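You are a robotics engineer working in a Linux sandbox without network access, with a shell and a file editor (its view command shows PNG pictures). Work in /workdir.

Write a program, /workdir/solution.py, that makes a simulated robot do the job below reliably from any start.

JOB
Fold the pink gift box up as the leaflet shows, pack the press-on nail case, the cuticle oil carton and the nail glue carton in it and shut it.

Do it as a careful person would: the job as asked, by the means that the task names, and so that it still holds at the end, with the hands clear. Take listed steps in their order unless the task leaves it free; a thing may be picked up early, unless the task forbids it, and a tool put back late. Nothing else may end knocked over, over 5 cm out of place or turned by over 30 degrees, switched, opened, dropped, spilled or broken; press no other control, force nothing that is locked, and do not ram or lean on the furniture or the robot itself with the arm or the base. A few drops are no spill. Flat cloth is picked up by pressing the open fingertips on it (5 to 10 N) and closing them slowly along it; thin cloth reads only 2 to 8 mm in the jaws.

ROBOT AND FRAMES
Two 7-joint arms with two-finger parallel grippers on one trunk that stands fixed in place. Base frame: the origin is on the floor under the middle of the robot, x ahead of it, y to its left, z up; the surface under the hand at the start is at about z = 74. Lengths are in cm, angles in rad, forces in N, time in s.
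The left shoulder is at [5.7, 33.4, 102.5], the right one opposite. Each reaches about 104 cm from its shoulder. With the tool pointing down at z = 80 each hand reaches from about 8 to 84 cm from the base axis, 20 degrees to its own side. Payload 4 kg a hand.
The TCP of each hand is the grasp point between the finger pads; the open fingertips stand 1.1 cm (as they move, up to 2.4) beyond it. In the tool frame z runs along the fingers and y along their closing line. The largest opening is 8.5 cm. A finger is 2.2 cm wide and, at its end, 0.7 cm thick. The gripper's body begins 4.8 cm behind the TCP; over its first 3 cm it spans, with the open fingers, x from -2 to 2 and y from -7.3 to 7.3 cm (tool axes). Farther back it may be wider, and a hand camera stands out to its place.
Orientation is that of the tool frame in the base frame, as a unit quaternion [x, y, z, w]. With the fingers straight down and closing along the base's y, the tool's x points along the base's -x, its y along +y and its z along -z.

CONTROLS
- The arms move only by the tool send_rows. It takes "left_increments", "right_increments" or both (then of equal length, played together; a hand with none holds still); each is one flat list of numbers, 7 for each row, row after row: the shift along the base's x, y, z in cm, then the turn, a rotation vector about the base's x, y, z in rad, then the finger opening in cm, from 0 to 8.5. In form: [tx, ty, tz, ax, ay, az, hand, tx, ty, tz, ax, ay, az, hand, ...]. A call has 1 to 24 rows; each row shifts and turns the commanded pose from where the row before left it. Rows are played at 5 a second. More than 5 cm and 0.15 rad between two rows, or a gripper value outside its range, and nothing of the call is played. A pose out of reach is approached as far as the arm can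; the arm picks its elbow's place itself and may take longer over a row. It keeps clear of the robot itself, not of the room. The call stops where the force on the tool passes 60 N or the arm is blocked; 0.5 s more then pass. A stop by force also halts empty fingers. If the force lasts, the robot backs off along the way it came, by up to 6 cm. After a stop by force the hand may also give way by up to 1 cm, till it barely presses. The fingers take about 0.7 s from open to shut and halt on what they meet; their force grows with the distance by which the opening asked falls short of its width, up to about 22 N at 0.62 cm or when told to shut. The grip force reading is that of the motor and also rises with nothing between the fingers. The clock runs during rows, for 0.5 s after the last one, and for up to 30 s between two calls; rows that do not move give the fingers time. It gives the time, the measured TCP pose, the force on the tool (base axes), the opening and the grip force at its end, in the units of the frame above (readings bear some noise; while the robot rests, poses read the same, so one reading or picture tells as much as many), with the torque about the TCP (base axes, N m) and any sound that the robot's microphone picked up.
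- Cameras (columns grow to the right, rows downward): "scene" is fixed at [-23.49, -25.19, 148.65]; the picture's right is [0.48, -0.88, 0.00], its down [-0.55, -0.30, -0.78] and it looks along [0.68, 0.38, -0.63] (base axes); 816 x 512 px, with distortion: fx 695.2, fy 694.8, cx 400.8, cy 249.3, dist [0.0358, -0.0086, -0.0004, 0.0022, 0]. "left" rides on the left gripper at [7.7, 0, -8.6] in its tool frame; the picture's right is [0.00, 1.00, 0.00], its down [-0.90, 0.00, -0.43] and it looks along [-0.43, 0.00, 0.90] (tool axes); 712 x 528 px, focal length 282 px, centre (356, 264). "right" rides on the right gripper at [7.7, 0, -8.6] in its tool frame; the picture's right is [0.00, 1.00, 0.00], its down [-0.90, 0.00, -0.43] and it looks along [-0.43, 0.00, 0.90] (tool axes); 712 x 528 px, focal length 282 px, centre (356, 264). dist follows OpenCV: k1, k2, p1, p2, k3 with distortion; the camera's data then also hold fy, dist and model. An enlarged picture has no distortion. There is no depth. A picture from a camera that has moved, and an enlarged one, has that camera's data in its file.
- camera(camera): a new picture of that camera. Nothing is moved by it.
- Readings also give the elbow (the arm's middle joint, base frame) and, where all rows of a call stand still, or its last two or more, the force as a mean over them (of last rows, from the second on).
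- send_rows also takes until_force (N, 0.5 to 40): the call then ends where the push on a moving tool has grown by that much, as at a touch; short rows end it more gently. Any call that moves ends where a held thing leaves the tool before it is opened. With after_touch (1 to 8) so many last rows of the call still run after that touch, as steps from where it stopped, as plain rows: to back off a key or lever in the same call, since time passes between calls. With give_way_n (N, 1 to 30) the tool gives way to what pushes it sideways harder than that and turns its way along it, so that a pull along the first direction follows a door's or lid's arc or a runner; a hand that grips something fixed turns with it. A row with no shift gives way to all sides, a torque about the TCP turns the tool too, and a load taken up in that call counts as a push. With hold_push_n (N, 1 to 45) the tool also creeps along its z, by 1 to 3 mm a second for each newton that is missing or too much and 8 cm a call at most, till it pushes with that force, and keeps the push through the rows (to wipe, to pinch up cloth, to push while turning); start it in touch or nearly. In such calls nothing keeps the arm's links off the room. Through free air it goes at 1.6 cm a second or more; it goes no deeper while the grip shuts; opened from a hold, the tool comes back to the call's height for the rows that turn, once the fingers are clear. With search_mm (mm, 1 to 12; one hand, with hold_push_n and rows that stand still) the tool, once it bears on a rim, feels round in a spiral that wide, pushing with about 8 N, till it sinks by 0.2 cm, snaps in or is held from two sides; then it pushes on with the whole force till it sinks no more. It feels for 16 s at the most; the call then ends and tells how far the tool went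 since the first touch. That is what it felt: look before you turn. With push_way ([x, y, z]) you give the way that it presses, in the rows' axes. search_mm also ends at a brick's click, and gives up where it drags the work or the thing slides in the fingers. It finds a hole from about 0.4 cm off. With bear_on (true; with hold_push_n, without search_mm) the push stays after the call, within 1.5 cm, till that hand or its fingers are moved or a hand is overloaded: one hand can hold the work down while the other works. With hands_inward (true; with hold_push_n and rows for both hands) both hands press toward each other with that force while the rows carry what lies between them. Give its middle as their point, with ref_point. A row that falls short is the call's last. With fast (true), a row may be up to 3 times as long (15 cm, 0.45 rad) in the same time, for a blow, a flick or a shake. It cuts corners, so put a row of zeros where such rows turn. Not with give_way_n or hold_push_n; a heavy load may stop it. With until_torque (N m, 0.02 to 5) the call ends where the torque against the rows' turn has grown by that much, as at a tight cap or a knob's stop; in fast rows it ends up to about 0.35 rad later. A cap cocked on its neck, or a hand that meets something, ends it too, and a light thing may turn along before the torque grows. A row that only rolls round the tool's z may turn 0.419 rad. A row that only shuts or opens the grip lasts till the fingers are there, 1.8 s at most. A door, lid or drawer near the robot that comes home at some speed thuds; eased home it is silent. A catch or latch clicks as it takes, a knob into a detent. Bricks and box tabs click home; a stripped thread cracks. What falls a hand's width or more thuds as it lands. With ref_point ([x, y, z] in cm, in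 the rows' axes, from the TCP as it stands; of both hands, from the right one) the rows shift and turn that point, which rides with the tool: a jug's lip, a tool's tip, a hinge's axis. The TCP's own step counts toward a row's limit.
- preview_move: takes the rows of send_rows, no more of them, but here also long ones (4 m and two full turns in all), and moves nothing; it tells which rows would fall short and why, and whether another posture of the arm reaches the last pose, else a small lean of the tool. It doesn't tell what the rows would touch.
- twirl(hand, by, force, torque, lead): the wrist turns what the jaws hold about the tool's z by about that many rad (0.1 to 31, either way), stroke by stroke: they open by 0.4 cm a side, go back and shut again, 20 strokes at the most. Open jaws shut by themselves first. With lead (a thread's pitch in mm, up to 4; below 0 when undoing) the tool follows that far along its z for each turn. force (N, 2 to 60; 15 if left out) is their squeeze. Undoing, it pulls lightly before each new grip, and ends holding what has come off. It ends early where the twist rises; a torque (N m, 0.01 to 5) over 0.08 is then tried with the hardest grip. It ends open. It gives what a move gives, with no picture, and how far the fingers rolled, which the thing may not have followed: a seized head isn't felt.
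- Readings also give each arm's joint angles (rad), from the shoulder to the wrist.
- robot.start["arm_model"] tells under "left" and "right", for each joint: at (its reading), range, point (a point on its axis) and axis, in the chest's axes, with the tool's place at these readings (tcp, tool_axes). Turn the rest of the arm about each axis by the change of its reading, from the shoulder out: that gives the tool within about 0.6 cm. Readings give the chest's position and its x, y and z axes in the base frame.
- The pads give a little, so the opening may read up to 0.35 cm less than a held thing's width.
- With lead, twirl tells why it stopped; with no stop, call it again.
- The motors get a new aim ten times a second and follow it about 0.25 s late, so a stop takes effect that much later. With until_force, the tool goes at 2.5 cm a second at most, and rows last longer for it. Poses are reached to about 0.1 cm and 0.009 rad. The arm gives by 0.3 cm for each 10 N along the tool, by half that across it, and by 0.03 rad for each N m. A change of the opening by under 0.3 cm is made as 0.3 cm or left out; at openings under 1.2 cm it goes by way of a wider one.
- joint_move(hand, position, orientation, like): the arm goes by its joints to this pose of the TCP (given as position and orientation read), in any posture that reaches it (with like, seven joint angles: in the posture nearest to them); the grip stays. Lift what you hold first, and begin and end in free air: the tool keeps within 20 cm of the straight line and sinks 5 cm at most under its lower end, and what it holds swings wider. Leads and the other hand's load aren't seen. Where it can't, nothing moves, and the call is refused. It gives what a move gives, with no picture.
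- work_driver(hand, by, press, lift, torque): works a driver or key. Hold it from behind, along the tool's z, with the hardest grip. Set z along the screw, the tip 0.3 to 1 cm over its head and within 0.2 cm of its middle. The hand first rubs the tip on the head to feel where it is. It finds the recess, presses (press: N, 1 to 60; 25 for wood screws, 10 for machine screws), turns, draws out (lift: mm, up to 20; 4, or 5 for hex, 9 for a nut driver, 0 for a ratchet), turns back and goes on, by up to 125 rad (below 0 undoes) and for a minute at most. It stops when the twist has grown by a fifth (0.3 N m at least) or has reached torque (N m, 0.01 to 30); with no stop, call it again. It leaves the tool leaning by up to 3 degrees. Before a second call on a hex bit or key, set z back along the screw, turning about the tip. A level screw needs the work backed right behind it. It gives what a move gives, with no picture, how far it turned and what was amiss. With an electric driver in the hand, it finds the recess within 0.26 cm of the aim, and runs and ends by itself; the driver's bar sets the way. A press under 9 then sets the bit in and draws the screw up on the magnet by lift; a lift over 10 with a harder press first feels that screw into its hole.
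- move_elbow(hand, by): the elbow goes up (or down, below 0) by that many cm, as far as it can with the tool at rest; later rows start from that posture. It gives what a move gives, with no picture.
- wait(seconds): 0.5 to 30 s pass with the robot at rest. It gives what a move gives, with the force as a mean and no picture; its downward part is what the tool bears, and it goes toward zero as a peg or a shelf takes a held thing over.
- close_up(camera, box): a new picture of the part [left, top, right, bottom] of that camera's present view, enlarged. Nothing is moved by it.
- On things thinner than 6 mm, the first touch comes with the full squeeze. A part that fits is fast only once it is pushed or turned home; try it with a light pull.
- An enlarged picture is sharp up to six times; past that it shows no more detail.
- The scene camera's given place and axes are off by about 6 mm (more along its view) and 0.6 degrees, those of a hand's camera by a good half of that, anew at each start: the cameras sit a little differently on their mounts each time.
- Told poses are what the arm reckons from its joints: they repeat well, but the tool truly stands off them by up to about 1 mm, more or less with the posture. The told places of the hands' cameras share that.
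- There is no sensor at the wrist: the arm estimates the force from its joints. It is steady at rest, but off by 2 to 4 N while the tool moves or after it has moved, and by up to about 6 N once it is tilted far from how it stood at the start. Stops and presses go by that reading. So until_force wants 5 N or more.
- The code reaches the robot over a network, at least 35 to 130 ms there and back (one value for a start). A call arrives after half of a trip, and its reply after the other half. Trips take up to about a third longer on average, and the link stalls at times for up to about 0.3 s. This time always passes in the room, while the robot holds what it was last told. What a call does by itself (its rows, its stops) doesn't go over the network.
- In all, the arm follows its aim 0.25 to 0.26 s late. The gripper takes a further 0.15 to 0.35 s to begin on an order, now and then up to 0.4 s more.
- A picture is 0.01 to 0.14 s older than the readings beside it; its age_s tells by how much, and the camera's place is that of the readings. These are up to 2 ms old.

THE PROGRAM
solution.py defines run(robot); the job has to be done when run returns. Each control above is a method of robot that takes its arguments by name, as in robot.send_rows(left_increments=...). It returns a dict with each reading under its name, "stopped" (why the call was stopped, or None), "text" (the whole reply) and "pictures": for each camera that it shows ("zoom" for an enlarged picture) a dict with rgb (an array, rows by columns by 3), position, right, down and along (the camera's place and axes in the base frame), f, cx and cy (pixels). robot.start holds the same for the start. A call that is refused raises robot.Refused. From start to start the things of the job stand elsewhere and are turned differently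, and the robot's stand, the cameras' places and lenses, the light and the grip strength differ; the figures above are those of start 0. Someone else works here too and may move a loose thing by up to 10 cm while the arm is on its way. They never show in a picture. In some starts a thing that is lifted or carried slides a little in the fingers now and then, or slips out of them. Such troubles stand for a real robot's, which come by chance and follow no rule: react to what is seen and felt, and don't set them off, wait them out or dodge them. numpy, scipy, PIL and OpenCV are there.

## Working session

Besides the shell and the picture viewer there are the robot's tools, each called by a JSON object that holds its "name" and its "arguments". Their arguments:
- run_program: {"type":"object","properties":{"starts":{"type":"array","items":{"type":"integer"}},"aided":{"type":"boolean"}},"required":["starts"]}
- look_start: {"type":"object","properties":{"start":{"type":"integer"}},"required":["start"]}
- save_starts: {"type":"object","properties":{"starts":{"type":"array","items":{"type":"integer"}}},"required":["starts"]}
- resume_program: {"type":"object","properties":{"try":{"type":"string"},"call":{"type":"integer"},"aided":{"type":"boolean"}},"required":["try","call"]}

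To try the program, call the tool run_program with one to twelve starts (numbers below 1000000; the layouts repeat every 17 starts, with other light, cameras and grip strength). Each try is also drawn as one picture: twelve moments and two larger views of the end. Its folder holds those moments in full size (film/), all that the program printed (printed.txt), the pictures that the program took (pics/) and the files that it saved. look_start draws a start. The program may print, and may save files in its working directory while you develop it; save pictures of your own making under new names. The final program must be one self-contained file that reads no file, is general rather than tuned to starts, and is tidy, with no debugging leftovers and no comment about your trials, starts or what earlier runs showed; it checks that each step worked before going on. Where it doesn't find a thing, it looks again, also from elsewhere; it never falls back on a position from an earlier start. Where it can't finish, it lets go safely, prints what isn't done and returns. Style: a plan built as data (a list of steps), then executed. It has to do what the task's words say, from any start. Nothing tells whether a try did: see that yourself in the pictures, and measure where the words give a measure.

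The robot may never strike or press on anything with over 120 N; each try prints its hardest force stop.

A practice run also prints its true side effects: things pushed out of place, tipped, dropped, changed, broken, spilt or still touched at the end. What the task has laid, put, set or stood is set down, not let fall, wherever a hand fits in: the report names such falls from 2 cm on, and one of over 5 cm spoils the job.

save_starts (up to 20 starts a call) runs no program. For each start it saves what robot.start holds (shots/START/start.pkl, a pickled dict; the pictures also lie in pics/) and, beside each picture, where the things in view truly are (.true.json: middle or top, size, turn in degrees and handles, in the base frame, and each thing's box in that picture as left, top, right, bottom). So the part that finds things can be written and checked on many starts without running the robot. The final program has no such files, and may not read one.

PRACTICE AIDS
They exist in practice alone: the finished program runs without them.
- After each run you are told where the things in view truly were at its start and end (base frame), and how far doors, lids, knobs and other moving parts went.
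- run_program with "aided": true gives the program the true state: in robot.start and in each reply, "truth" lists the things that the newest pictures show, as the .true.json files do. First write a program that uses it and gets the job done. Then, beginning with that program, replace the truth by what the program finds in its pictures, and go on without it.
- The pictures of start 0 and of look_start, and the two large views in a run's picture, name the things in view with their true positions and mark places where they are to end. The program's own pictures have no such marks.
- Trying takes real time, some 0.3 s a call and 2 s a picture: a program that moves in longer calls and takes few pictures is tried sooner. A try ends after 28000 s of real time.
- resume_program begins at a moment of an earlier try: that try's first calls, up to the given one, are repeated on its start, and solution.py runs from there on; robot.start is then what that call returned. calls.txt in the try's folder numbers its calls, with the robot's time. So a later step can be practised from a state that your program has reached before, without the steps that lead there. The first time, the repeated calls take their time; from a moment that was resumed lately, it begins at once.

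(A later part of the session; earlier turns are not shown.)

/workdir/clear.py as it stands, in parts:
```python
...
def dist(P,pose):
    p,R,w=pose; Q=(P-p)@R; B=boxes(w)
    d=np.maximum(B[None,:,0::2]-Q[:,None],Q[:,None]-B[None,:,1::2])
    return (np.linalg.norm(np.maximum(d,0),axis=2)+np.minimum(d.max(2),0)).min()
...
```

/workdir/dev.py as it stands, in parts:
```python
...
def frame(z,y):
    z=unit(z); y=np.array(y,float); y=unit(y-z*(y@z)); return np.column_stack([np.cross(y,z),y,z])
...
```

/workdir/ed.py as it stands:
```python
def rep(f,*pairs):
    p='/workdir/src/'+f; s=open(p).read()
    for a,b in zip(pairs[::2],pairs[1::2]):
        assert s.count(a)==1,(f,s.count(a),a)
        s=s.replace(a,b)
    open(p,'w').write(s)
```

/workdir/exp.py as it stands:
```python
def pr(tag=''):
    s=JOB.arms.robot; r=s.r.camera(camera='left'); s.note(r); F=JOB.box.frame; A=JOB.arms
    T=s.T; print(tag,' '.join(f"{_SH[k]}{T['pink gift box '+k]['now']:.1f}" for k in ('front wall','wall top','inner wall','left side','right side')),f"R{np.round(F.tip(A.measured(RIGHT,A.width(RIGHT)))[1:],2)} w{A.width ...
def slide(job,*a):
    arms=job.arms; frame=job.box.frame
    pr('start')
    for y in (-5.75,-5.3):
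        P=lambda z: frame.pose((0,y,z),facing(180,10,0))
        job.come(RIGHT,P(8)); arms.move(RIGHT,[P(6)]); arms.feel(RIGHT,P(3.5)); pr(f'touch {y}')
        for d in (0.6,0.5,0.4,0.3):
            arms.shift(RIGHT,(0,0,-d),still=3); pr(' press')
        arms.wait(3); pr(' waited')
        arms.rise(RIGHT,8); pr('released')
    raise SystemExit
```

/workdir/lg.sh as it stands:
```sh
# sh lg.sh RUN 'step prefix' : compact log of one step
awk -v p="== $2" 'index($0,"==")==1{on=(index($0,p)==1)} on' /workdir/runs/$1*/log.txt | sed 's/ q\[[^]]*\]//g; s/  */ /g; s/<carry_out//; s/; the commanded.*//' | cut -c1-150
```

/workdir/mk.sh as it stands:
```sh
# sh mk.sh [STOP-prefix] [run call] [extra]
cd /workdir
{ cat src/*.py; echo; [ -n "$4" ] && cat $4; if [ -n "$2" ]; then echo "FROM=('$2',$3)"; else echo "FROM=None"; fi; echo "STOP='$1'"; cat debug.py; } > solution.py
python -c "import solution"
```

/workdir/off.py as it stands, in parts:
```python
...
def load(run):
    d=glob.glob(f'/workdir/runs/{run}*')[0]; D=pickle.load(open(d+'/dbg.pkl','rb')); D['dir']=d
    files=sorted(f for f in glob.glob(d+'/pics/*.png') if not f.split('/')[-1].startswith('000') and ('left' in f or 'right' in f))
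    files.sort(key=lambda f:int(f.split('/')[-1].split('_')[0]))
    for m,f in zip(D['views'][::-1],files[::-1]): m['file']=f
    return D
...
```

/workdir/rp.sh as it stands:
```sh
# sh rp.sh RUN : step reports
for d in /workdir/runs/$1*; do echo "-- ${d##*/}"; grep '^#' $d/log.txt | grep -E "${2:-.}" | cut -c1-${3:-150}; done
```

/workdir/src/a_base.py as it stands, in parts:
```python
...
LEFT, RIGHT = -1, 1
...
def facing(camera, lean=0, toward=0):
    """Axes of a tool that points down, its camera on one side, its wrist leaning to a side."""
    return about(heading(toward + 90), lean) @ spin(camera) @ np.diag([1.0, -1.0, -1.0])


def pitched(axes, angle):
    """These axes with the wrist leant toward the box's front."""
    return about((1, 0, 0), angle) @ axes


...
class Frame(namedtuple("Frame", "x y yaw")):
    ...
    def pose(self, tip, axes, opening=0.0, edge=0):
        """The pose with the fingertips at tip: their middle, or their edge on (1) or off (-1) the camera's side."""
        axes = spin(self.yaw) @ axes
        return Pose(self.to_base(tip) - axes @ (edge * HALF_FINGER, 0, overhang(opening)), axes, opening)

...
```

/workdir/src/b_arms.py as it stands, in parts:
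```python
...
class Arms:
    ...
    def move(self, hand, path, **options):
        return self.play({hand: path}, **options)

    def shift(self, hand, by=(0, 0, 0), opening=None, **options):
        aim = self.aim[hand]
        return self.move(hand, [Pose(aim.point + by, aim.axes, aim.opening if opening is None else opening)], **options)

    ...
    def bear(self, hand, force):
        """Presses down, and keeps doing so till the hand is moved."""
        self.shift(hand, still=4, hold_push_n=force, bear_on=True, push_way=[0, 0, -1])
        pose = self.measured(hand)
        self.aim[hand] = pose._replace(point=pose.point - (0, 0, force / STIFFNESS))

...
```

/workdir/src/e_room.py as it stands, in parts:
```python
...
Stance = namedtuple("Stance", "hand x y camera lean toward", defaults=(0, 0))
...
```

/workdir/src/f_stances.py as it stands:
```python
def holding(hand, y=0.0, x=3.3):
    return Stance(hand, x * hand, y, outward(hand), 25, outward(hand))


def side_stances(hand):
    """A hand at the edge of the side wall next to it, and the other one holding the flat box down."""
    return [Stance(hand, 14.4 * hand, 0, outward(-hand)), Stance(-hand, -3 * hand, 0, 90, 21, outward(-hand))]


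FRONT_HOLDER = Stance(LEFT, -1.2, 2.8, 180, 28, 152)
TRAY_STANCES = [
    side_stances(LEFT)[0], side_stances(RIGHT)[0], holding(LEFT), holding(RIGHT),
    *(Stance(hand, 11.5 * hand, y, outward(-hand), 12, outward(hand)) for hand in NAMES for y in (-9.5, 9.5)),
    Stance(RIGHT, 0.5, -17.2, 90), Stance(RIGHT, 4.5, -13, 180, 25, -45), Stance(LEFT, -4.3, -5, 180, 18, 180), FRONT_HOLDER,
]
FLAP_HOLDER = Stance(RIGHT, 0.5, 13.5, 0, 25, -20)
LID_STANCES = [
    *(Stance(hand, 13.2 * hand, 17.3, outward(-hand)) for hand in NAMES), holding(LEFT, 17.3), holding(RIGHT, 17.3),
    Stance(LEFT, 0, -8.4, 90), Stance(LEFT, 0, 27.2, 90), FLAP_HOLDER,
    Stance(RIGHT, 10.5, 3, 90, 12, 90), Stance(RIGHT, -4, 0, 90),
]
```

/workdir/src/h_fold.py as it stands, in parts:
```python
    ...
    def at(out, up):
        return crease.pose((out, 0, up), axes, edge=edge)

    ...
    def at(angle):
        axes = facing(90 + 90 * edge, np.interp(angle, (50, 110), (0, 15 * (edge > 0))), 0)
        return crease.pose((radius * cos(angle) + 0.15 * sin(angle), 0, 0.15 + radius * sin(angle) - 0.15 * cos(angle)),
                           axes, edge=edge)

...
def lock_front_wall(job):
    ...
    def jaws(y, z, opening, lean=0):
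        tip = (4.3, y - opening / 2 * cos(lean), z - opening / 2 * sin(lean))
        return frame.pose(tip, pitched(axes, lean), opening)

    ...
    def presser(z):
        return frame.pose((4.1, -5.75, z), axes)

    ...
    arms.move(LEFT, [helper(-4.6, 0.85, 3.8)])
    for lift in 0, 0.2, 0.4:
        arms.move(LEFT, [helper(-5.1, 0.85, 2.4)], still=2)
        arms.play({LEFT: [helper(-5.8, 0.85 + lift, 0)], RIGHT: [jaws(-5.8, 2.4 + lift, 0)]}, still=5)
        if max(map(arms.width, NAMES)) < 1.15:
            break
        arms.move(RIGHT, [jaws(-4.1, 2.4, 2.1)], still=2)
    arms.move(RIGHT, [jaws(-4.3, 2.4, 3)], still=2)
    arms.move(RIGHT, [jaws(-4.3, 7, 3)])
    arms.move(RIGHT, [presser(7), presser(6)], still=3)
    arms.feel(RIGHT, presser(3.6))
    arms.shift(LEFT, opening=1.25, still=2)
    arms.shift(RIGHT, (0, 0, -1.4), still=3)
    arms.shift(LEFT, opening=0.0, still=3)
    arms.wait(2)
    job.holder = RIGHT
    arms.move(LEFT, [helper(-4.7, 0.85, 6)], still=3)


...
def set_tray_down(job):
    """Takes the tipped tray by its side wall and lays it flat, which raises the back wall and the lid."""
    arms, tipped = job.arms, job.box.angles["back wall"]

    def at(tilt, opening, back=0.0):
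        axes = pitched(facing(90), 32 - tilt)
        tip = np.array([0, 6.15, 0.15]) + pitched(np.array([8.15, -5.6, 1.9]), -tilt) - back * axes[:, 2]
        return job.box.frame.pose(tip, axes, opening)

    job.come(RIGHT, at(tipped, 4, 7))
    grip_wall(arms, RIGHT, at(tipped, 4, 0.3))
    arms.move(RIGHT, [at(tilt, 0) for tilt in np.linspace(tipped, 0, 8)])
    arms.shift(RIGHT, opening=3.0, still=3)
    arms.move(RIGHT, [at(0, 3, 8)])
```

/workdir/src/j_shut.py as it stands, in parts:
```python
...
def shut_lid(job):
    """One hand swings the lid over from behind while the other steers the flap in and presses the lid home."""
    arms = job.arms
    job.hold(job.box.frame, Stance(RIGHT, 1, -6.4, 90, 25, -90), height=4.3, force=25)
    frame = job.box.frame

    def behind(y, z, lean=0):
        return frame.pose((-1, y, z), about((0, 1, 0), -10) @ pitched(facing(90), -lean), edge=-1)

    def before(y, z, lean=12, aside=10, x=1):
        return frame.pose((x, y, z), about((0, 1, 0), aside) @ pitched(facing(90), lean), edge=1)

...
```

{"name": "resume_program", "arguments": {"try": "067_start5115", "call": 197, "aided": true}}

```text
start 5115: the program ran to its end; ended at 448 s after 1 calls; force stops 0; side effects: none; picture: runs/068_start5115/film.png
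truly, at the start (base frame, cm): pink gift box middle [44.6, 23.1, 74.1], turned -93.0 degrees; press-on nail case middle [45.9, -9.3, 75.6], turned -129.0 degrees; pink gift box inside top [44.8, 23.1, 74.3], turned -93.0 degrees; cuticle oil carton middle [40.9, -15.5, 75.8], turned 141.0 degrees; nail glue carton middle [36.7, -20.8, 75.6], turned 141.0 degrees; order board middle [41.4, -14.9, 74.4], turned 141.0 degrees; pink gift box front wall middle [36.3, 23.5, 74.1], turned to -0.0 degrees (shut 90.0, open 0.0); pink gift box wall top middle [33.8, 23.6, 74.1], turned to -0.0 degrees (shut 90.0, open 0.0); pink gift box right side middle [44.1, 12.8, 74.1], turned to 0.0 degrees (shut 90.0, open 0.0); pink gift box right front ear middle [35.6, 13.2, 74.1], turned to -0.0 degrees (shut 90.0, open 0.0); pink gift box inner wall middle [31.3, 23.8, 74.1], turned to -0.0 degrees (shut 90.0, open 0.0); pink gift box back wall middle [52.9, 22.7, 74.1], turned to -0.0 degrees (shut 90.0, open 0.0); pink gift box left side middle [45.1, 33.4, 74.1], turned to 0.0 degrees (shut 90.0, open 0.0); pink gift box right back ear middle [52.3, 12.4, 74.1], turned to 0.0 degrees (shut 90.0, open 0.0); pink gift box left front ear middle [36.6, 33.8, 74.1], turned to -0.0 degrees (shut 90.0, open 0.0); pink gift box left back ear middle [53.3, 33.0, 74.1], turned to 0.0 degrees (shut 90.0, open 0.0)
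truly, at the end (base frame, cm): pink gift box middle [46.4, 17.2, 74.1], turned -86.0 degrees; press-on nail case middle [45.9, -9.3, 75.6], turned -129.0 degrees; pink gift box inside top [46.6, 17.2, 74.3], turned -86.0 degrees; cuticle oil carton middle [40.9, -15.5, 75.8], turned 141.0 degrees; nail glue carton middle [36.7, -20.8, 75.6], turned 141.0 degrees; pink gift box right back ear middle [52.9, 11.8, 76.3], turned to 84.1 degrees (shut 90.0, open 0.0); pink gift box right side middle [47.0, 9.0, 76.3], turned to 88.7 degrees (shut 90.0, open 0.0); pink gift box left back ear middle [52.2, 23.3, 76.2], turned to 82.4 degrees (shut 90.0, open 0.0); pink gift box left side middle [45.9, 25.3, 76.3], turned to 91.0 degrees (shut 90.0, open 0.0); pink gift box right front ear middle [41.0, 11.3, 76.4], turned to 89.5 degrees (shut 90.0, open 0.0); pink gift box right lid wing middle [63.4, 9.0, 74.2], turned to 0.0 degrees (shut 90.0, open 0.0); pink gift box left lid wing middle [62.2, 27.5, 74.2], turned to 0.0 degrees (shut 90.0, open 0.0); pink gift box wall top middle [40.6, 16.8, 78.5], turned to 80.7 degrees (shut 90.0, open 0.0); pink gift box back wall middle [54.8, 17.7, 74.1], turned to 0.0 degrees (shut 90.0, open 0.0); pink gift box inner wall middle [41.0, 16.8, 76.4], turned to 98.2 degrees (shut 90.0, open 0.0); pink gift box front wall middle [40.3, 16.8, 76.3], turned to 89.4 degrees (shut 90.0, open 0.0)
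truly, parts that move: pink gift box front wall turns from 90 (shut) to 0 (open) degrees: -0 at the start, -0 to 90.7 on the way, 89.4 at the end; pink gift box wall top turns from 90 (shut) to 0 (open) degrees: -0 at the start, -0 to 80.7 on the way, 80.7 at the end; pink gift box right side turns from 90 (shut) to 0 (open) degrees: 0 at the start, 0 to 157.8 on the way, 88.7 at the end; pink gift box right front ear turns from 90 (shut) to 0 (open) degrees: -0 at the start, -68.8 to 149.7 on the way, 89.5 at the end; pink gift box inner wall turns from 90 (shut) to 0 (open) degrees: -0 at the start, -0 to 130.4 on the way, 98.2 at the end; pink gift box back wall turns from 90 (shut) to 0 (open) degrees: -0 at the start, -0.2 to 0.3 on the way, 0 at the end; pink gift box left side turns from 90 (shut) to 0 (open) degrees: 0 at the start, 0 to 159.6 on the way, 91 at the end; pink gift box right back ear turns from 90 (shut) to 0 (open) degrees: 0 at the start, -68.8 to 147.3 on the way, 84.1 at the end
#197 making room for the li: Ls=91/91 Rs=89/89 Lfe=90/85 Rfe=90/86 Lbe=82/86 Rbe=84/85 fw~88 wt=81/93 iw=98/87 err[-0.14 -0.15]0 @47,17,-86 g(9, 0) F(0, 0)
                     ~~~~~~~~^^^^^^^^^^^^^^^^^^^^^^^^^^^^^^^^^^^^^^^^^^^^^^^^^^^^^^^^^^^^^^^^^^^^^^^^^^^^^^^^^^^^^^^^^^^^^^^^^^^^^^^^^^^^^^^^^^^^^^^^
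  File "solution.py", line 1261, in <genexpr>
    T=s.T; print(tag,' '.join(f"{_SH[k]}{T['pink gift box '+k]['now']:.1f}" for k in ('front wall','wall top','inner wall','left side','right side')),f"R{np.round(F.tip(A.measured(RIGHT,A.width(RIGHT)))[1:],2)} w{A.width(RIGHT)} F{np.round(spin(-F.yaw)@A.force(RIGHT))[1:]}")
                                         ~^^^^^^^^^^^^^^^^^^^^
KeyError: 'pink gift box front wall'

calls 197 t 447 real 1
```

```bash
cd /workdir && sed -i "s/'right side'))/'right side') if 'pink gift box '+k in T)/; s/r=s.r.camera(camera='left'); s.note(r);/s.note(s.r.camera(camera='left')); s.note(s.r.camera(camera='scene'));/" exp.py && sh mk.sh '' 067_start5115 197 exp.py
```

```text
(no output)
```

{"name": "resume_program", "arguments": {"try": "067_start5115", "call": 197, "aided": true}}

```text
start 5115: the program ran to its end; ended at 481 s after 50 calls; force stops 0; side effects: none; picture: runs/069_start5115/film.png
truly, at the start (base frame, cm): pink gift box middle [44.6, 23.1, 74.1], turned -93.0 degrees; press-on nail case middle [45.9, -9.3, 75.6], turned -129.0 degrees; pink gift box inside top [44.8, 23.1, 74.3], turned -93.0 degrees; cuticle oil carton middle [40.9, -15.5, 75.8], turned 141.0 degrees; nail glue carton middle [36.7, -20.8, 75.6], turned 141.0 degrees; order board middle [41.4, -14.9, 74.4], turned 141.0 degrees; pink gift box front wall middle [36.3, 23.5, 74.1], turned to -0.0 degrees (shut 90.0, open 0.0); pink gift box wall top middle [33.8, 23.6, 74.1], turned to -0.0 degrees (shut 90.0, open 0.0); pink gift box right side middle [44.1, 12.8, 74.1], turned to 0.0 degrees (shut 90.0, open 0.0); pink gift box right front ear middle [35.6, 13.2, 74.1], turned to -0.0 degrees (shut 90.0, open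 0.0); pink gift box inner wall middle [31.3, 23.8, 74.1], turned to -0.0 degrees (shut 90.0, open 0.0); pink gift box back wall middle [52.9, 22.7, 74.1], turned to -0.0 degrees (shut 90.0, open 0.0); pink gift box left side middle [45.1, 33.4, 74.1], turned to 0.0 degrees (shut 90.0, open 0.0); pink gift box right back ear middle [52.3, 12.4, 74.1], turned to 0.0 degrees (shut 90.0, open 0.0); pink gift box left front ear middle [36.6, 33.8, 74.1], turned to -0.0 degrees (shut 90.0, open 0.0); pink gift box left back ear middle [53.3, 33.0, 74.1], turned to 0.0 degrees (shut 90.0, open 0.0)
truly, at the end (base frame, cm): pink gift box middle [45.9, 17.1, 74.2], turned -86.0 degrees; press-on nail case middle [45.9, -9.3, 75.6], turned -129.0 degrees; pink gift box inside top [46.1, 17.1, 74.3], turned -86.0 degrees; cuticle oil carton middle [40.9, -15.5, 75.8], turned 141.0 degrees; nail glue carton middle [36.7, -20.8, 75.6], turned 141.0 degrees; pink gift box wall top middle [40.1, 16.8, 78.5], turned to 88.8 degrees (shut 90.0, open 0.0); pink gift box inner wall middle [40.5, 16.8, 76.3], turned to 90.2 degrees (shut 90.0, open 0.0); pink gift box front wall middle [39.8, 16.7, 76.3], turned to 89.3 degrees (shut 90.0, open 0.0); pink gift box right side middle [46.5, 9.0, 76.3], turned to 89.1 degrees (shut 90.0, open 0.0); pink gift box left side middle [45.4, 25.2, 76.3], turned to 90.9 degrees (shut 90.0, open 0.0); pink gift box right back ear middle [52.4, 11.8, 76.3], turned to 84.0 degrees (shut 90.0, open 0.0); pink gift box left back ear middle [51.7, 23.2, 76.3], turned to 82.3 degrees (shut 90.0, open 0.0); pink gift box back wall middle [54.2, 17.7, 74.2], turned to -0.2 degrees (shut 90.0, open 0.0); pink gift box lid middle [62.0, 18.2, 74.2],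 turned to 0.1 degrees (shut 90.0, open 0.0); pink gift box right lid wing middle [62.9, 8.9, 74.2], turned to 0.0 degrees (shut 90.0, open 0.0); pink gift box left lid wing middle [61.7, 27.4, 74.2], turned to 0.0 degrees (shut 90.0, open 0.0)
truly, parts that move: pink gift box front wall turns from 90 (shut) to 0 (open) degrees: -0 at the start, -0 to 90.7 on the way, 89.3 at the end; pink gift box wall top turns from 90 (shut) to 0 (open) degrees: -0 at the start, -0 to 90 on the way, 88.8 at the end; pink gift box right side turns from 90 (shut) to 0 (open) degrees: 0 at the start, 0 to 89.1 on the way, 89.1 at the end; pink gift box right front ear turns from 90 (shut) to 0 (open) degrees: -0 at the start, -0 to 90.4 on the way, 89.5 at the end; pink gift box inner wall turns from 90 (shut) to 0 (open) degrees: -0 at the start, -0 to 98.3 on the way, 90.2 at the end; pink gift box back wall turns from 90 (shut) to 0 (open) degrees: -0 at the start, -0.2 to -0 on the way, -0.2 at the end; pink gift box left side turns from 90 (shut) to 0 (open) degrees: 0 at the start, 0 to 91 on the way, 90.9 at the end; pink gift box right back ear turns from 90 (shut) to 0 (open) degrees: 0 at the start, 0 to 84.1 on the way, 84 at the end
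start fw89.4 wt80.7 iw98.2 Ls91.0 Rs88.7 R[ 6.27 21.97] w0.0 F[-1.  3.]
touch -5.75 fw89.4 wt80.6 iw98.3 Ls90.9 Rs88.7 R[-5.71  4.89] w0.0 F[-1.  2.]
 press fw89.9 wt80.6 iw98.3 Ls90.9 Rs88.7 R[-5.58  4.84] w0.0 F[-2. 10.]
 press fw90.6 wt80.6 iw98.3 Ls90.9 Rs88.7 R[-5.53  4.82] w0.0 F[-3. 18.]
 press fw90.7 wt80.9 iw98.3 Ls90.9 Rs88.8 R[-5.49  4.84] w0.0 F[-5. 24.]
 press fw90.7 wt84.6 iw95.7 Ls90.9 Rs88.9 R[-5.48  4.8 ] w0.0 F[-5. 27.]
 waited fw90.7 wt86.4 iw94.1 Ls90.9 Rs89.0 R[-5.47  4.76] w0.0 F[-5. 26.]
released fw89.3 wt84.8 iw94.2 Ls90.9 Rs89.0 R[-5.77  7.9 ] w0.0 F[-1.  1.]
touch -5.3 fw89.3 wt84.8 iw94.2 Ls90.9 Rs89.0 R[-5.36  4.82] w0.0 F[-1.  5.]
 press fw90.1 wt84.8 iw94.2 Ls90.9 Rs89.0 R[-5.26  4.71] w0.0 F[-1. 10.]
 press fw90.6 wt84.8 iw94.2 Ls90.9 Rs89.0 R[-5.21  4.64] w0.0 F[-3. 17.]
 press fw89.7 wt90.0 iw90.1 Ls90.9 Rs89.1 R[-5.02  4.12] w0.0 F[-0. 13.]
 press fw89.4 wt90.0 iw90.1 Ls90.9 Rs89.1 R[-5.05  4.12] w0.0 F[-0. 18.]
 waited fw89.4 wt90.0 iw90.1 Ls90.9 Rs89.1 R[-5.04  4.12] w0.0 F[-0. 18.]
released fw89.3 wt88.8 iw90.2 Ls90.9 Rs89.1 R[-5.33  7.95] w0.0 F[-1.  0.]
#217 making room for the li: Ls=91/91 Rs=89/89 Lfe~85 Rfe=90/86 Lbe=82/86 Rbe=84/85 fw=89/88 wt=89/93 iw=90/87 err[-0.08 -0.65]0 @47,17,-86 g(9, 0) F(28, 205)
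calls 217 t 481 real 33
```

```bash
cd /workdir && sh lg.sh 067_start1030 'locking' | grep -v "retire" | cut -c1-125 | head -64; grep -n "click" runs/067_start1030/log.txt | cut -c1-60
```

```text
== locking the front wall
179 swing<come<hold l[-14.47 5.22 22.09] F[-0. -0. -2.] w0.0/26.7 gap9.0 
180 swing<come<hold l[-14.37 5.15 22.09] F[-1. 0. -1.] w0.0/26.6 gap9.0 
181 come<hold<lock_front_wall l[-1.26 2.82 7.32] F[-0. -0. 0.] w0.0/26.5 gap12.5 
182 hold<lock_front_wall l[-1.27 2.84 5.33] F[0. 1. 2.] w0.0/26.2 gap13.1 
183 feel<hold<lock_front_wall l[-1.25 2.91 0.91] F[1. 1. 3.] w0.0/26.6 gap9.0 stopped in row 14 (left hand): the force on the
184 shift<bear<hold l[-1.21 2.92 0.79] F[-2. -5. 32.] w0.0/22.7 gap9.0 
186 swing<come<lock_front_wall r[12.18 3.35 22.29] F[0. 1. 1.] w4.0/0.0 gap9.0 
187 come<lock_front_wall r[ 4.31 -16. 8.95] F[-1. 1. -1.] w4.0/0.2 gap13.3 
188 lock_front_wall r[ 4.28 -15.92 4.95] F[-0. 1. 0.] w4.0/0.1 gap12.5 
189 lock_front_wall r[ 4.2 -4.51 5.21] F[-1. -4. 4.] w4.0/0.6 gap5.7 
190 lock_front_wall r[ 4.18 -4.44 4.39] F[ 0. -5. 7.] w4.1/3.6 gap5.7 
191 lock_front_wall r[ 4.18 -4.47 3.64] F[-0. -5. 8.] w3.74/3.3 gap5.9 
192 lock_front_wall r[ 4.18 -4.5 3.12] F[-2. -1. 2.] w3.38/2.7 gap5.8 stopped in row 4 (right hand): the held thing left the 
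193 lock_front_wall r[ 4.18 -4.46 3.15] F[-3. -3. 2.] w3.38/2.7 gap5.8 
194 lock_front_wall r[ 4.37 -4.68 2.62] F[-0. 0. 4.] w2.95/3.2 gap6.1 stopped in row 3 (right hand): the held thing left the 
195 lock_front_wall r[ 4.39 -4.68 2.61] F[ 1. -0. 1.] w2.95/2.5 gap6.1 
196 lock_front_wall r[ 4.3 -4.97 2.63] F[0. 3. 1.] w3.02/2.6 gap6.0 stopped in row 3 (right hand): the held thing left the to
197 lock_front_wall r[ 4.27 -5.02 2.54] F[-1. 1. 2.] w2.09/3.3 gap6.4 stopped in row 3 (right hand): the held thing left the 
198 lock_front_wall r[ 4.27 -5.02 2.54] F[-0. 0. 1.] w2.12/3.7 gap6.4 
199 lock_front_wall r[ 4.28 -5.22 2.55] F[-1. 2. 3.] w1.66/15.7 gap6.7 
200 shift<rise<lock_front_wall l[-1.18 2.81 6.86] F[ 0. -0. -1.] w0.0/26.5 gap3.6 
201 lock_front_wall l[-4.38 -4.85 0.78] F[-0. 1. 0.] w6.05/0.0 gap3.4 
202 lock_front_wall l[-4.32 -4.67 0.76] F[-2. -1. -0.] w3.85/0.0 gap3.4 
203 lock_front_wall l[-4.31 -5.21 0.75] F[ 0. 1. -1.] w2.45/0.1 gap3.4 
204 lock_front_wall<run l[-4.31 -5.96 0.72] F[-0. 1. 4.] w0.94/32.5 r[ 4.31 -5.87 2.45] F[-0. -1. 5.] w0.94/28.6 gap3.5 
205 lock_front_wall r[ 4.32 -5.74 2.42] F[-1. 0. 0.] w2.99/0.1 gap3.3 
206 lock_front_wall r[ 4.34 -5.74 6.98] F[-1. 1. 0.] w2.99/0.0 gap5.9 
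207 lock_front_wall r[ 4.13 -5.76 5.93] F[ 0. 0. -1.] w0.0/26.9 gap5.0 
208 feel<lock_front_wall r[ 4.12 -5.74 5.34] F[1. 0. 0.] w0.0/26.5 gap4.5 stopped in row 6 (right hand): the force on the too
209 shift<lock_front_wall l[-4.31 -5.9 0.73] F[-0. 3. 0.] w1.3/0.9 gap4.5 
210 shift<lock_front_wall r[ 4.1 -5.64 5.17] F[ 3. -4. 25.] w0.0/26.3 gap4.4 
211 shift<lock_front_wall l[-4.32 -5.97 0.72] F[ 0. 2. -1.] w0.97/32.7 gap4.4 
212 wait<lock_front_wall<run l[-4.33 -5.93 0.72] F[-0. 3. -1.] w0.97/32.8 r[ 4.08 -5.6 5.16] F[ 3. -3. 24.] w0.0/23.1 gap4.4 
213 lock_front_wall l[-4.32 -4.84 0.77] F[1. 1. 1.] w6.05/0.0 gap4.7 
222 swing<come<hold l[-14.27 8.18 22.06] F[-1. -0. -2.] w0.0/26.9 gap9.0 
223 swing<come<hold l[-14.14 8.2 22.12] F[ 1. -1. 1.] w0.0/26.5 gap9.0 
224 come<hold<lock_front_wall l[-1.24 2.88 7.34] F[-0. 1. -1.] w0.0/26.9 gap12.6 
225 hold<lock_front_wall l[-1.15 2.79 5.35] F[-1. 2. 2.] w0.0/26.9 gap13.1 
226 feel<hold<lock_front_wall l[-1.18 2.82 0.89] F[0. 1. 2.] w0.0/26.6 gap9.0 stopped in row 14 (left hand): the force on the
227 shift<bear<hold l[-1.13 2.83 0.78] F[-4. -5. 30.] w0.0/22.7 gap9.0 
229 swing<come<lock_front_wall r[12.5 6.15 22.75] F[1. 2. 0.] w5.51/0.0 gap9.0 
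230 come<lock_front_wall r[ 4.26 -9.01 8.58] F[ 1. 1. -0.] w5.51/0.1 gap7.9 
231 lock_front_wall r[ 4.22 -9.02 4.59] F[-2. 0. 1.] w5.51/0.1 gap7.8 
232 lock_front_wall r[ 4.21 -4.15 4.54] F[-0. -4. 0.] w5.54/1.6 gap5.4 
233 lock_front_wall r[ 4.25 -4.47 3.45] F[-1. -2. -1.] w4.0/1.4 gap5.8 
234 lock_front_wall r[ 4.29 -4.54 3.07] F[-0. -2. -0.] w3.46/1.3 gap5.8 
235 lock_front_wall r[ 4.18 -4.69 2.62] F[-0. -0. 1.] w2.95/1.6 gap5.8 
236 lock_front_wall r[ 4.2 -5.08 2.49] F[-1. -0. -1.] w1.91/2.5 gap6.3 
237 lock_front_wall r[ 4.25 -5.38 2.41] F[1. 2. 0.] w1.19/1.5 gap6.7 
238 shift<rise<lock_front_wall l[-1.09 2.82 6.97] F[ 1. 0. -0.] w0.0/26.6 gap3.5 
239 lock_front_wall l[-4.38 -4.8 0.77] F[-2. 1. -0.] w6.01/0.1 gap3.5 
240 lock_front_wall l[-4.28 -4.63 0.82] F[ 1. -0. 2.] w3.82/0.0 gap3.3 
241 lock_front_wall l[-4.33 -5.08 0.86] F[ 0. -0. -2.] w2.45/0.0 gap3.4 
242 lock_front_wall<run l[-4.35 -5.81 0.79] F[-1. 1. -1.] w0.94/32.7 r[ 4.22 -5.77 2.3 ] F[ 0. 2. -0.] w0.94/20.4 gap3.4 
243 lock_front_wall r[ 4.25 -5.77 2.36] F[ 0. 2. -1.] w2.99/0.0 gap3.4 
244 lock_front_wall r[ 4.24 -5.77 6.95] F[ 1. 0. -0.] w2.99/0.2 gap5.9 
245 lock_front_wall r[ 4.01 -5.72 5.95] F[1. 0. 1.] w0.0/26.2 gap5.0 
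246 feel<lock_front_wall r[ 4.01 -5.73 5.35] F[ 2. -0. 2.] w0.0/25.4 gap4.6 stopped in row 5 (right hand): the force on the t
247 shift<lock_front_wall l[-4.37 -5.81 0.77] F[-0. 1. -0.] w1.3/1.0 gap4.6 
248 shift<lock_front_wall r[ 4. -5.59 5.17] F[ 6. -4. 27.] w0.0/23.3 gap4.4 
249 shift<lock_front_wall l[-4.39 -5.84 0.79] F[-2. 1. 0.] w0.97/32.9 gap4.4 
250 wait<lock_front_wall<run l[-4.41 -5.82 0.79] F[-3. 2. 0.] w0.97/32.7 r[ 3.97 -5.55 5.17] F[ 5. -4. 27.] w0.0/22.4 gap4.4 
251 lock_front_wall l[-4.41 -4.75 0.75] F[1. 0. 0.] w6.05/0.0 gap4.7 
271:290 lock_front_wall  l[-4.32 -4.67  0.85] F[-0. -1. -1.]
278:#298 locking the front wall: Ls=92/91 Rs=89/90 Lfe=90/84
```

```bash
cd /workdir && python - <<'E'
from ed import rep
rep('h_fold.py','''return frame.pose((4.1, -5.75, z), axes)''','''return frame.pose((4.1, -5.85, z), axes)''',
'''    arms.shift(RIGHT, (0, 0, -1.4), still=3)
''','''    arms.bear(RIGHT, 40)
''')
E
awk '/^== setting/,/^#/' runs/067_start2051/log.txt | cut -c1-330; sh rp.sh 067_start1030 'raising the front'; sh mk.sh 'making room for the lid' 067_start1030 178
```

```text
== setting the tray down
302 swing<come<set_tray_down  r[14.42  7.14 22.05] F[ 1. -0.  0.] w4.0/0.2 q[0.4, 0.6, 0.1, 1.3, -0.1, 1.5, -0.1] gap9.0  
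303 come<set_tray_down  r[ 8.14  4.95 12.19] F[ 1. -1.  0.] w4.0/0.1 q[0.5, 0.6, 0.1, 1.5, -0.1, 1.2, -0.2] gap9.0  
304 feel<grip_wall<set_tray_down  r[8.21 3.48 5.63] F[ 1. -1.  1.] w4.0/0.0 q[0.5, 0.7, 0.1, 1.6, -0.1, 1.0, -0.2] gap9.0  
305 shift<grip_wall<set_tray_down  r[8.23 3.46 5.61] F[ 1. -1.  1.] w0.28/20.1 q[0.5, 0.7, 0.1, 1.6, -0.1, 1.0, -0.2] gap9.0  
306 set_tray_down  r[8.2  0.59 2.26] F[1. 2. 9.] w0.32/19.6 q[0.8, 0.7, -0.0, 2.5, -0.6, -0.6, -0.0] gap9.0  
307 shift<set_tray_down  r[8.15 0.56 2.31] F[0. 4. 0.] w2.99/0.2 q[0.8, 0.7, -0.0, 2.5, -0.6, -0.6, -0.0] gap9.0  
308 set_tray_down  r[ 8.08 -1.19  5.06] F[0. 2. 0.] w2.99/0.0 q[-0.0, 1.3, -1.5, 2.5, -1.3, -1.7, 0.8] gap9.0  ['right hand out of reach, approached as far as the arm can: row 2 (row 2: joint 4 at its end (1 is at the shoulder); short by 1.8 cm and 0.0 rad)']
309 shift<rise<retire  r[ 8.11 -1.29 10.08] F[ 1.  2. -1.] w2.99/0.2 q[-0.1, 1.1, -1.7, 2.5, -1.5, -1.6, 0.9] gap9.0  
310 retire<withdraw  r[14.39  8.84 22.18] F[ 0.  1. -0.] w0.0/20.2 q[-0.5, 1.1, -2.0, 2.1, -1.6, -1.6, 1.6] gap9.0  
311 station<retire<withdraw  r[13.58  7.78 21.93] F[0. 1. 1.] w0.0/20.2 q[-0.1, 0.4, -0.3, 1.7, -0.3, 1.0, 1.6] gap9.0  
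#313 setting the tray down: bw=42/43 err[ 0.25 -0.28]1 @39,-5,-81 g(9, 0) F(10, 306)
-- 067_start1030
#178 raising the front wall: Rs=87/90 Lfe=87/84 fw=39/37 wt=6/38 iw=32/0 err[-0.08  0.03]0 @45,7,-84 g((3.8), 168) F(31, 169)
```

{"name": "resume_program", "arguments": {"try": "067_start1030", "call": 178, "aided": true}}

```text
start 1030: the program ran to its end; ended at 583 s after 81 calls; force stops 0; side effects: none; picture: runs/070_start1030/film.png
truly, at the start (base frame, cm): pink gift box middle [42.5, 5.5, 74.1], turned -71.0 degrees; press-on nail case middle [37.1, -17.9, 75.6], turned -4.0 degrees; pink gift box inside top [42.6, 5.6, 74.3], turned -71.0 degrees; cuticle oil carton middle [45.1, -18.5, 75.8], turned -94.0 degrees; nail glue carton middle [51.9, -19.0, 75.6], turned -94.0 degrees; order board middle [44.3, -18.4, 74.4], turned -94.0 degrees; pink gift box left side middle [39.1, 15.3, 74.1], turned to 0.0 degrees (shut 90.0, open 0.0); pink gift box left back ear middle [46.9, 17.9, 74.1], turned to 0.0 degrees (shut 90.0, open 0.0); pink gift box back wall middle [50.3, 8.2, 74.1], turned to -0.0 degrees (shut 90.0, open 0.0); pink gift box left lid wing middle [55.0, 19.6, 74.1], turned to 0.0 degrees (shut 90.0, open 0.0); pink gift box left front ear middle [31.1, 12.5, 74.1], turned to -0.0 degrees (shut 90.0, open 0.0); pink gift box lid middle [57.7, 10.7, 74.1], turned to -0.0 degrees (shut 90.0, open 0.0); pink gift box front wall middle [34.6, 2.8, 74.1], turned to -0.0 degrees (shut 90.0, open 0.0); pink gift box wall top middle [32.2, 2.0, 74.1], turned to -0.0 degrees (shut 90.0, open 0.0); pink gift box right side middle [45.8, -4.3, 74.1], turned to 0.0 degrees (shut 90.0, open 0.0); pink gift box right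 back ear middle [53.6, -1.5, 74.1], turned to 0.0 degrees (shut 90.0, open 0.0)
truly, at the end (base frame, cm): pink gift box middle [45.6, 7.1, 74.2], turned -84.0 degrees; press-on nail case middle [37.1, -17.9, 75.6], turned -4.0 degrees; pink gift box inside top [45.8, 7.1, 74.3], turned -84.0 degrees; cuticle oil carton middle [45.1, -18.5, 75.8], turned -94.0 degrees; nail glue carton middle [51.9, -19.0, 75.6], turned -94.0 degrees; pink gift box right back ear middle [52.2, 2.0, 76.3], turned to 84.5 degrees (shut 90.0, open 0.0); pink gift box right side middle [46.5, -1.0, 76.3], turned to 88.9 degrees (shut 90.0, open 0.0); pink gift box left back ear middle [51.1, 13.4, 76.2], turned to 83.0 degrees (shut 90.0, open 0.0); pink gift box left side middle [44.8, 15.1, 76.3], turned to 91.8 degrees (shut 90.0, open 0.0); pink gift box left lid wing middle [60.9, 18.1, 74.2], turned to 0.0 degrees (shut 90.0, open 0.0); pink gift box right front ear middle [40.4, 1.0, 76.3], turned to 89.5 degrees (shut 90.0, open 0.0); pink gift box right lid wing middle [62.9, -0.4, 74.2], turned to 0.0 degrees (shut 90.0, open 0.0); pink gift box wall top middle [39.8, 6.5, 78.5], turned to 82.2 degrees (shut 90.0, open 0.0); pink gift box back wall middle [53.9, 8.0, 74.2], turned to -0.1 degrees (shut 90.0, open 0.0); pink gift box inner wall middle [40.2, 6.5, 76.4], turned to 96.7 degrees (shut 90.0, open 0.0); pink gift box front wall middle [39.5, 6.5, 76.3], turned to 89.4 degrees (shut 90.0, open 0.0)
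truly, parts that move: pink gift box left side turns from 90 (shut) to 0 (open) degrees: 0 at the start, 0 to 160 on the way, 91.8 at the end; pink gift box left back ear turns from 90 (shut) to 0 (open) degrees: 0 at the start, -76.1 to 147.2 on the way, 83 at the end; pink gift box back wall turns from 90 (shut) to 0 (open) degrees: -0 at the start, -0.3 to 0.3 on the way, -0.1 at the end; pink gift box left lid wing turns from 90 (shut) to 0 (open) degrees: 0 at the start, 0 to 0 on the way, 0 at the end; pink gift box left front ear turns from 90 (shut) to 0 (open) degrees: -0 at the start, -76.2 to 147.1 on the way, 89.6 at the end; pink gift box lid turns from 90 (shut) to 0 (open) degrees: -0 at the start, -0.2 to -0 on the way, 0 at the end; pink gift box front wall turns from 90 (shut) to 0 (open) degrees: -0 at the start, -0.1 to 90.7 on the way, 89.4 at the end; pink gift box wall top turns from 90 (shut) to 0 (open) degrees: -0 at the start, -0 to 83.9 on the way, 82.2 at the end
locking the front wall: not done yet
#259 locking the front wall: Ls=92/91 Rs=89/90 Lfe=90/84 Rfe=90/84 Lbe=83/85 Rbe=84/90 fw=89/88 wt=82/94 iw=97/87 err[-0.07  0.03]-0 @46,7,-84 g((2.9), 213) F(42, 248) 251:click, click
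calls 259 t 582 real 147
```

```bash
cd /workdir && python - <<'E'
from ed import rep
rep('h_fold.py','''return frame.pose((4.1, -5.85, z), axes)''','''return frame.pose((4.1, -5.6, z), pitched(facing(90, 10, 0), -8))''',
'''    arms.move(RIGHT, [jaws(-4.3, 7, 3)])
    arms.move(RIGHT, [presser(7), presser(6)], still=3)
''','''    arms.move(RIGHT, [jaws(-4.3, 7, 3)])
    arms.move(RIGHT, [presser(7), presser(5.8)])
''','arms.bear(RIGHT, 40)','arms.bear(RIGHT, 35)')
E
sh lg.sh 070 'locking' | grep -E "bear|feel<lock|wait"; sh mk.sh 'making room for the lid' 067_start1030 178
```

```text
184 shift<bear<hold l[-1.15 2.85 0.77] F[-6. -6. 31.] w0.0/22.9 gap9.0 
207 feel<lock_front_wall r[ 4.08 -5.79 5.32] F[0. 0. 0.] w0.0/26.5 gap4.5 stopped in row 6 (right hand): the force on the tool changed by as much as w
209 shift<bear<lock_front_wall r[ 4.09 -5.63 5.17] F[ 5. -7. 40.] w0.0/23.1 gap4.5 
211 wait<lock_front_wall<run l[-4.43 -5.92 0.76] F[-3. -0. -1.] w0.97/25.0 r[ 4.06 -5.58 5.16] F[ 4. -5. 39.] w0.0/23.1 gap4.5 
226 shift<bear<hold l[-1.09 2.8 0.78] F[-4. -6. 31.] w0.0/23.3 gap9.0 
246 feel<lock_front_wall r[ 4.13 -5.85 5.33] F[1. 1. 2.] w0.0/25.9 gap4.6 stopped in row 6 (right hand): the force on the tool changed by as much as w
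248 shift<bear<lock_front_wall r[ 4.16 -5.73 5.09] F[ 8. -7. 41.] w0.0/23.5 gap4.5 
250 wait<lock_front_wall<run l[-4.39 -5.82 0.81] F[-1. 2. -1.] w0.97/32.7 r[ 4.11 -5.67 5.07] F[ 7. -6. 39.] w0.0/22.9 gap4.4 
```

{"name": "resume_program", "arguments": {"try": "067_start1030", "call": 178, "aided": true}}

```text
start 1030: the program ran to its end; ended at 516 s after 41 calls; force stops 0; side effects: none; picture: runs/071_start1030/film.png
truly, at the start (base frame, cm): pink gift box middle [42.5, 5.5, 74.1], turned -71.0 degrees; press-on nail case middle [37.1, -17.9, 75.6], turned -4.0 degrees; pink gift box inside top [42.6, 5.6, 74.3], turned -71.0 degrees; cuticle oil carton middle [45.1, -18.5, 75.8], turned -94.0 degrees; nail glue carton middle [51.9, -19.0, 75.6], turned -94.0 degrees; order board middle [44.3, -18.4, 74.4], turned -94.0 degrees; pink gift box left side middle [39.1, 15.3, 74.1], turned to 0.0 degrees (shut 90.0, open 0.0); pink gift box left back ear middle [46.9, 17.9, 74.1], turned to 0.0 degrees (shut 90.0, open 0.0); pink gift box back wall middle [50.3, 8.2, 74.1], turned to -0.0 degrees (shut 90.0, open 0.0); pink gift box left lid wing middle [55.0, 19.6, 74.1], turned to 0.0 degrees (shut 90.0, open 0.0); pink gift box left front ear middle [31.1, 12.5, 74.1], turned to -0.0 degrees (shut 90.0, open 0.0); pink gift box lid middle [57.7, 10.7, 74.1], turned to -0.0 degrees (shut 90.0, open 0.0); pink gift box front wall middle [34.6, 2.8, 74.1], turned to -0.0 degrees (shut 90.0, open 0.0); pink gift box wall top middle [32.2, 2.0, 74.1], turned to -0.0 degrees (shut 90.0, open 0.0); pink gift box right side middle [45.8, -4.3, 74.1], turned to 0.0 degrees (shut 90.0, open 0.0); pink gift box right back ear middle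 [53.6, -1.5, 74.1], turned to 0.0 degrees (shut 90.0, open 0.0)
truly, at the end (base frame, cm): pink gift box middle [45.5, 7.3, 74.2], turned -85.0 degrees; press-on nail case middle [37.1, -17.9, 75.6], turned -4.0 degrees; pink gift box inside top [45.7, 7.3, 74.3], turned -85.0 degrees; cuticle oil carton middle [45.1, -18.5, 75.8], turned -94.0 degrees; nail glue carton middle [51.9, -19.0, 75.6], turned -94.0 degrees; pink gift box right back ear middle [52.0, 2.1, 76.3], turned to 84.6 degrees (shut 90.0, open 0.0); pink gift box right side middle [46.2, -0.9, 76.3], turned to 89.7 degrees (shut 90.0, open 0.0); pink gift box left back ear middle [51.1, 13.4, 76.2], turned to 83.3 degrees (shut 90.0, open 0.0); pink gift box left side middle [44.8, 15.3, 76.3], turned to 91.6 degrees (shut 90.0, open 0.0); pink gift box left lid wing middle [61.0, 17.9, 74.2], turned to 0.0 degrees (shut 90.0, open 0.0); pink gift box wall top middle [39.7, 6.7, 78.4], turned to 92.1 degrees (shut 90.0, open 0.0); pink gift box right lid wing middle [62.6, -0.6, 74.2], turned to 0.0 degrees (shut 90.0, open 0.0); pink gift box back wall middle [53.8, 8.0, 74.2], turned to -0.0 degrees (shut 90.0, open 0.0); pink gift box inner wall middle [40.0, 6.8, 76.3], turned to 86.9 degrees (shut 90.0, open 0.0); pink gift box front wall middle [39.3, 6.7, 76.3], turned to 89.3 degrees (shut 90.0, open 0.0); order board middle [44.3, -18.4, 74.4], turned -94.0 degrees
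truly, parts that move: pink gift box left side turns from 90 (shut) to 0 (open) degrees: 0 at the start, 0 to 92.1 on the way, 91.6 at the end; pink gift box left back ear turns from 90 (shut) to 0 (open) degrees: 0 at the start, 0 to 84.2 on the way, 83.3 at the end; pink gift box back wall turns from 90 (shut) to 0 (open) degrees: -0 at the start, -0.2 to 0.2 on the way, -0 at the end; pink gift box left lid wing turns from 90 (shut) to 0 (open) degrees: 0 at the start, 0 to 0 on the way, 0 at the end; pink gift box left front ear turns from 90 (shut) to 0 (open) degrees: -0 at the start, -0 to 90 on the way, 89.6 at the end; pink gift box lid turns from 90 (shut) to 0 (open) degrees: -0 at the start, -0.2 to -0 on the way, -0.1 at the end; pink gift box front wall turns from 90 (shut) to 0 (open) degrees: -0 at the start, -0 to 90.7 on the way, 89.3 at the end; pink gift box wall top turns from 90 (shut) to 0 (open) degrees: -0 at the start, -0 to 93.8 on the way, 92.1 at the end
#219 locking the front wall: Ls=92/91 Rs=90/90 Lfe=90/84 Rfe=90/84 Lbe=83/85 Rbe=85/90 fw=89/89 wt=92/93 iw=87/87 err[-0.1   0.08]0 @45,7,-85 g((1.5), 211) F(37, 210) 211:click, click
calls 219 t 515 real 75
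```

```bash
cd /workdir && python - <<'E'
from ed import rep
rep('h_fold.py','pitched(facing(90), 32 - tilt)','pitched(facing(90), 26 - tilt)','''    arms.shift(RIGHT, opening=3.0, still=3)
    arms.move(RIGHT, [at(0, 3, 8)])
''','''    arms.shift(RIGHT, opening=3.0, still=3)
''')
rep('f_stances.py','''    Stance(RIGHT, 10.5, 3, 90, 12, 90), Stance(RIGHT, -4, 0, 90),
''','''    Stance(RIGHT, 10.5, 3, 90, 18, 90), Stance(RIGHT, 8.2, 0.5, 90, 26, -90), Stance(RIGHT, -4, 0, 90), TRAY_HOLDER,
''','''FLAP_HOLDER =''','''TRAY_HOLDER = Stance(RIGHT, 1, -6.4, 90, 25, -90)
FLAP_HOLDER =''')
rep('j_shut.py','Stance(RIGHT, 1, -6.4, 90, 25, -90), height','TRAY_HOLDER, height')
E
cat > mv.py <<'E'
import sys,pickle,glob,math
for d in sorted(glob.glob('runs/'+sys.argv[1]+'*')):
    try: D=pickle.load(open(d+'/dbg.pkl','rb'))
    except Exception: continue
    last={}
    for v in D['views']:
        for k in ('press-on nail case','cuticle oil carton','nail glue carton','order board','gift box leaflet','pink gift box'):
            t=v['truth'].get(k)
            if not t: continue
            if k in last and math.dist(t['centre'],last[k])>1.5 and not (k in v['step'] or k=='pink gift box' and v['step'].startswith(('making','creas','setting'))): print(d,v['n'],v['step'],k,last[k],t['centre'])
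            last[k]=t['centre']
E
python mv.py 05; python mv.py 06; grep -h "left the tool" runs/0[56]*/log.txt | grep -v lock_ | awk '{print $2}' | sort | uniq -c; grep -l -i "moved\|slid" runs/*/printed.txt
```

```text
runs/052_start0 215 locking the front wall pink gift box [46.1, 14.2, 74.1] [47.7, 31.4, 91.5]
runs/056_start4 91 raising the right side pink gift box [49.4, 17.7, 74.2] [49.2, 19.3, 74.2]
runs/056_start4 246 making room for the lid gift box leaflet [72.5, 54.8, 87.3] [73.0, 56.4, 87.3]
runs/056_start6 235 locking the front wall pink gift box [45.6, 10.5, 74.1] [47.5, 27.2, 90.3]
runs/056_start6 239 locking the front wall pink gift box [47.5, 27.2, 90.3] [43.4, 26.0, 109.2]
runs/056_start8 260 locking the front wall pink gift box [52.9, 18.3, 74.1] [54.3, 17.1, 74.2]
runs/056_start8 302 locking the front wall pink gift box [54.4, 17.0, 74.1] [54.9, 15.4, 74.2]
runs/056_start8 347 locking the front wall pink gift box [55.0, 15.4, 74.1] [50.0, 31.4, 91.1]
runs/056_start8 351 locking the front wall pink gift box [49.9, 31.4, 91.1] [42.9, 26.1, 109.8]
runs/063_start10 248 locking the front wall pink gift box [45.4, 7.2, 74.1] [41.1, 6.6, 74.2]
      1 shift<rise
      2 shift<rise<retire
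runs/014_start0/printed.txt
runs/040_start11/printed.txt
runs/042_start11/printed.txt
runs/043_start11/printed.txt
runs/044_start11/printed.txt
runs/052_start1/printed.txt
runs/052_start2/printed.txt
runs/056_start4/printed.txt
runs/056_start6/printed.txt
runs/056_start8/printed.txt
```

```bash
cd /workdir && cat src/*.py > solution.py && python -c "import solution" && python - <<'E'
import pickle
D=pickle.load(open('runs/056_start4/dbg.pkl','rb'))
p=None
for v in D['views']:
    t=v['truth'].get('gift box leaflet')
    if t and (t['centre'],t['yaw'])!=p: p=(t['centre'],t['yaw']); print(v['n'],v['step'],p)
E
```

```text
12  ([72.5, 54.8, 87.3], -107.0)
246 making room for the lid ([73.0, 56.4, 87.3], -108.0)
```

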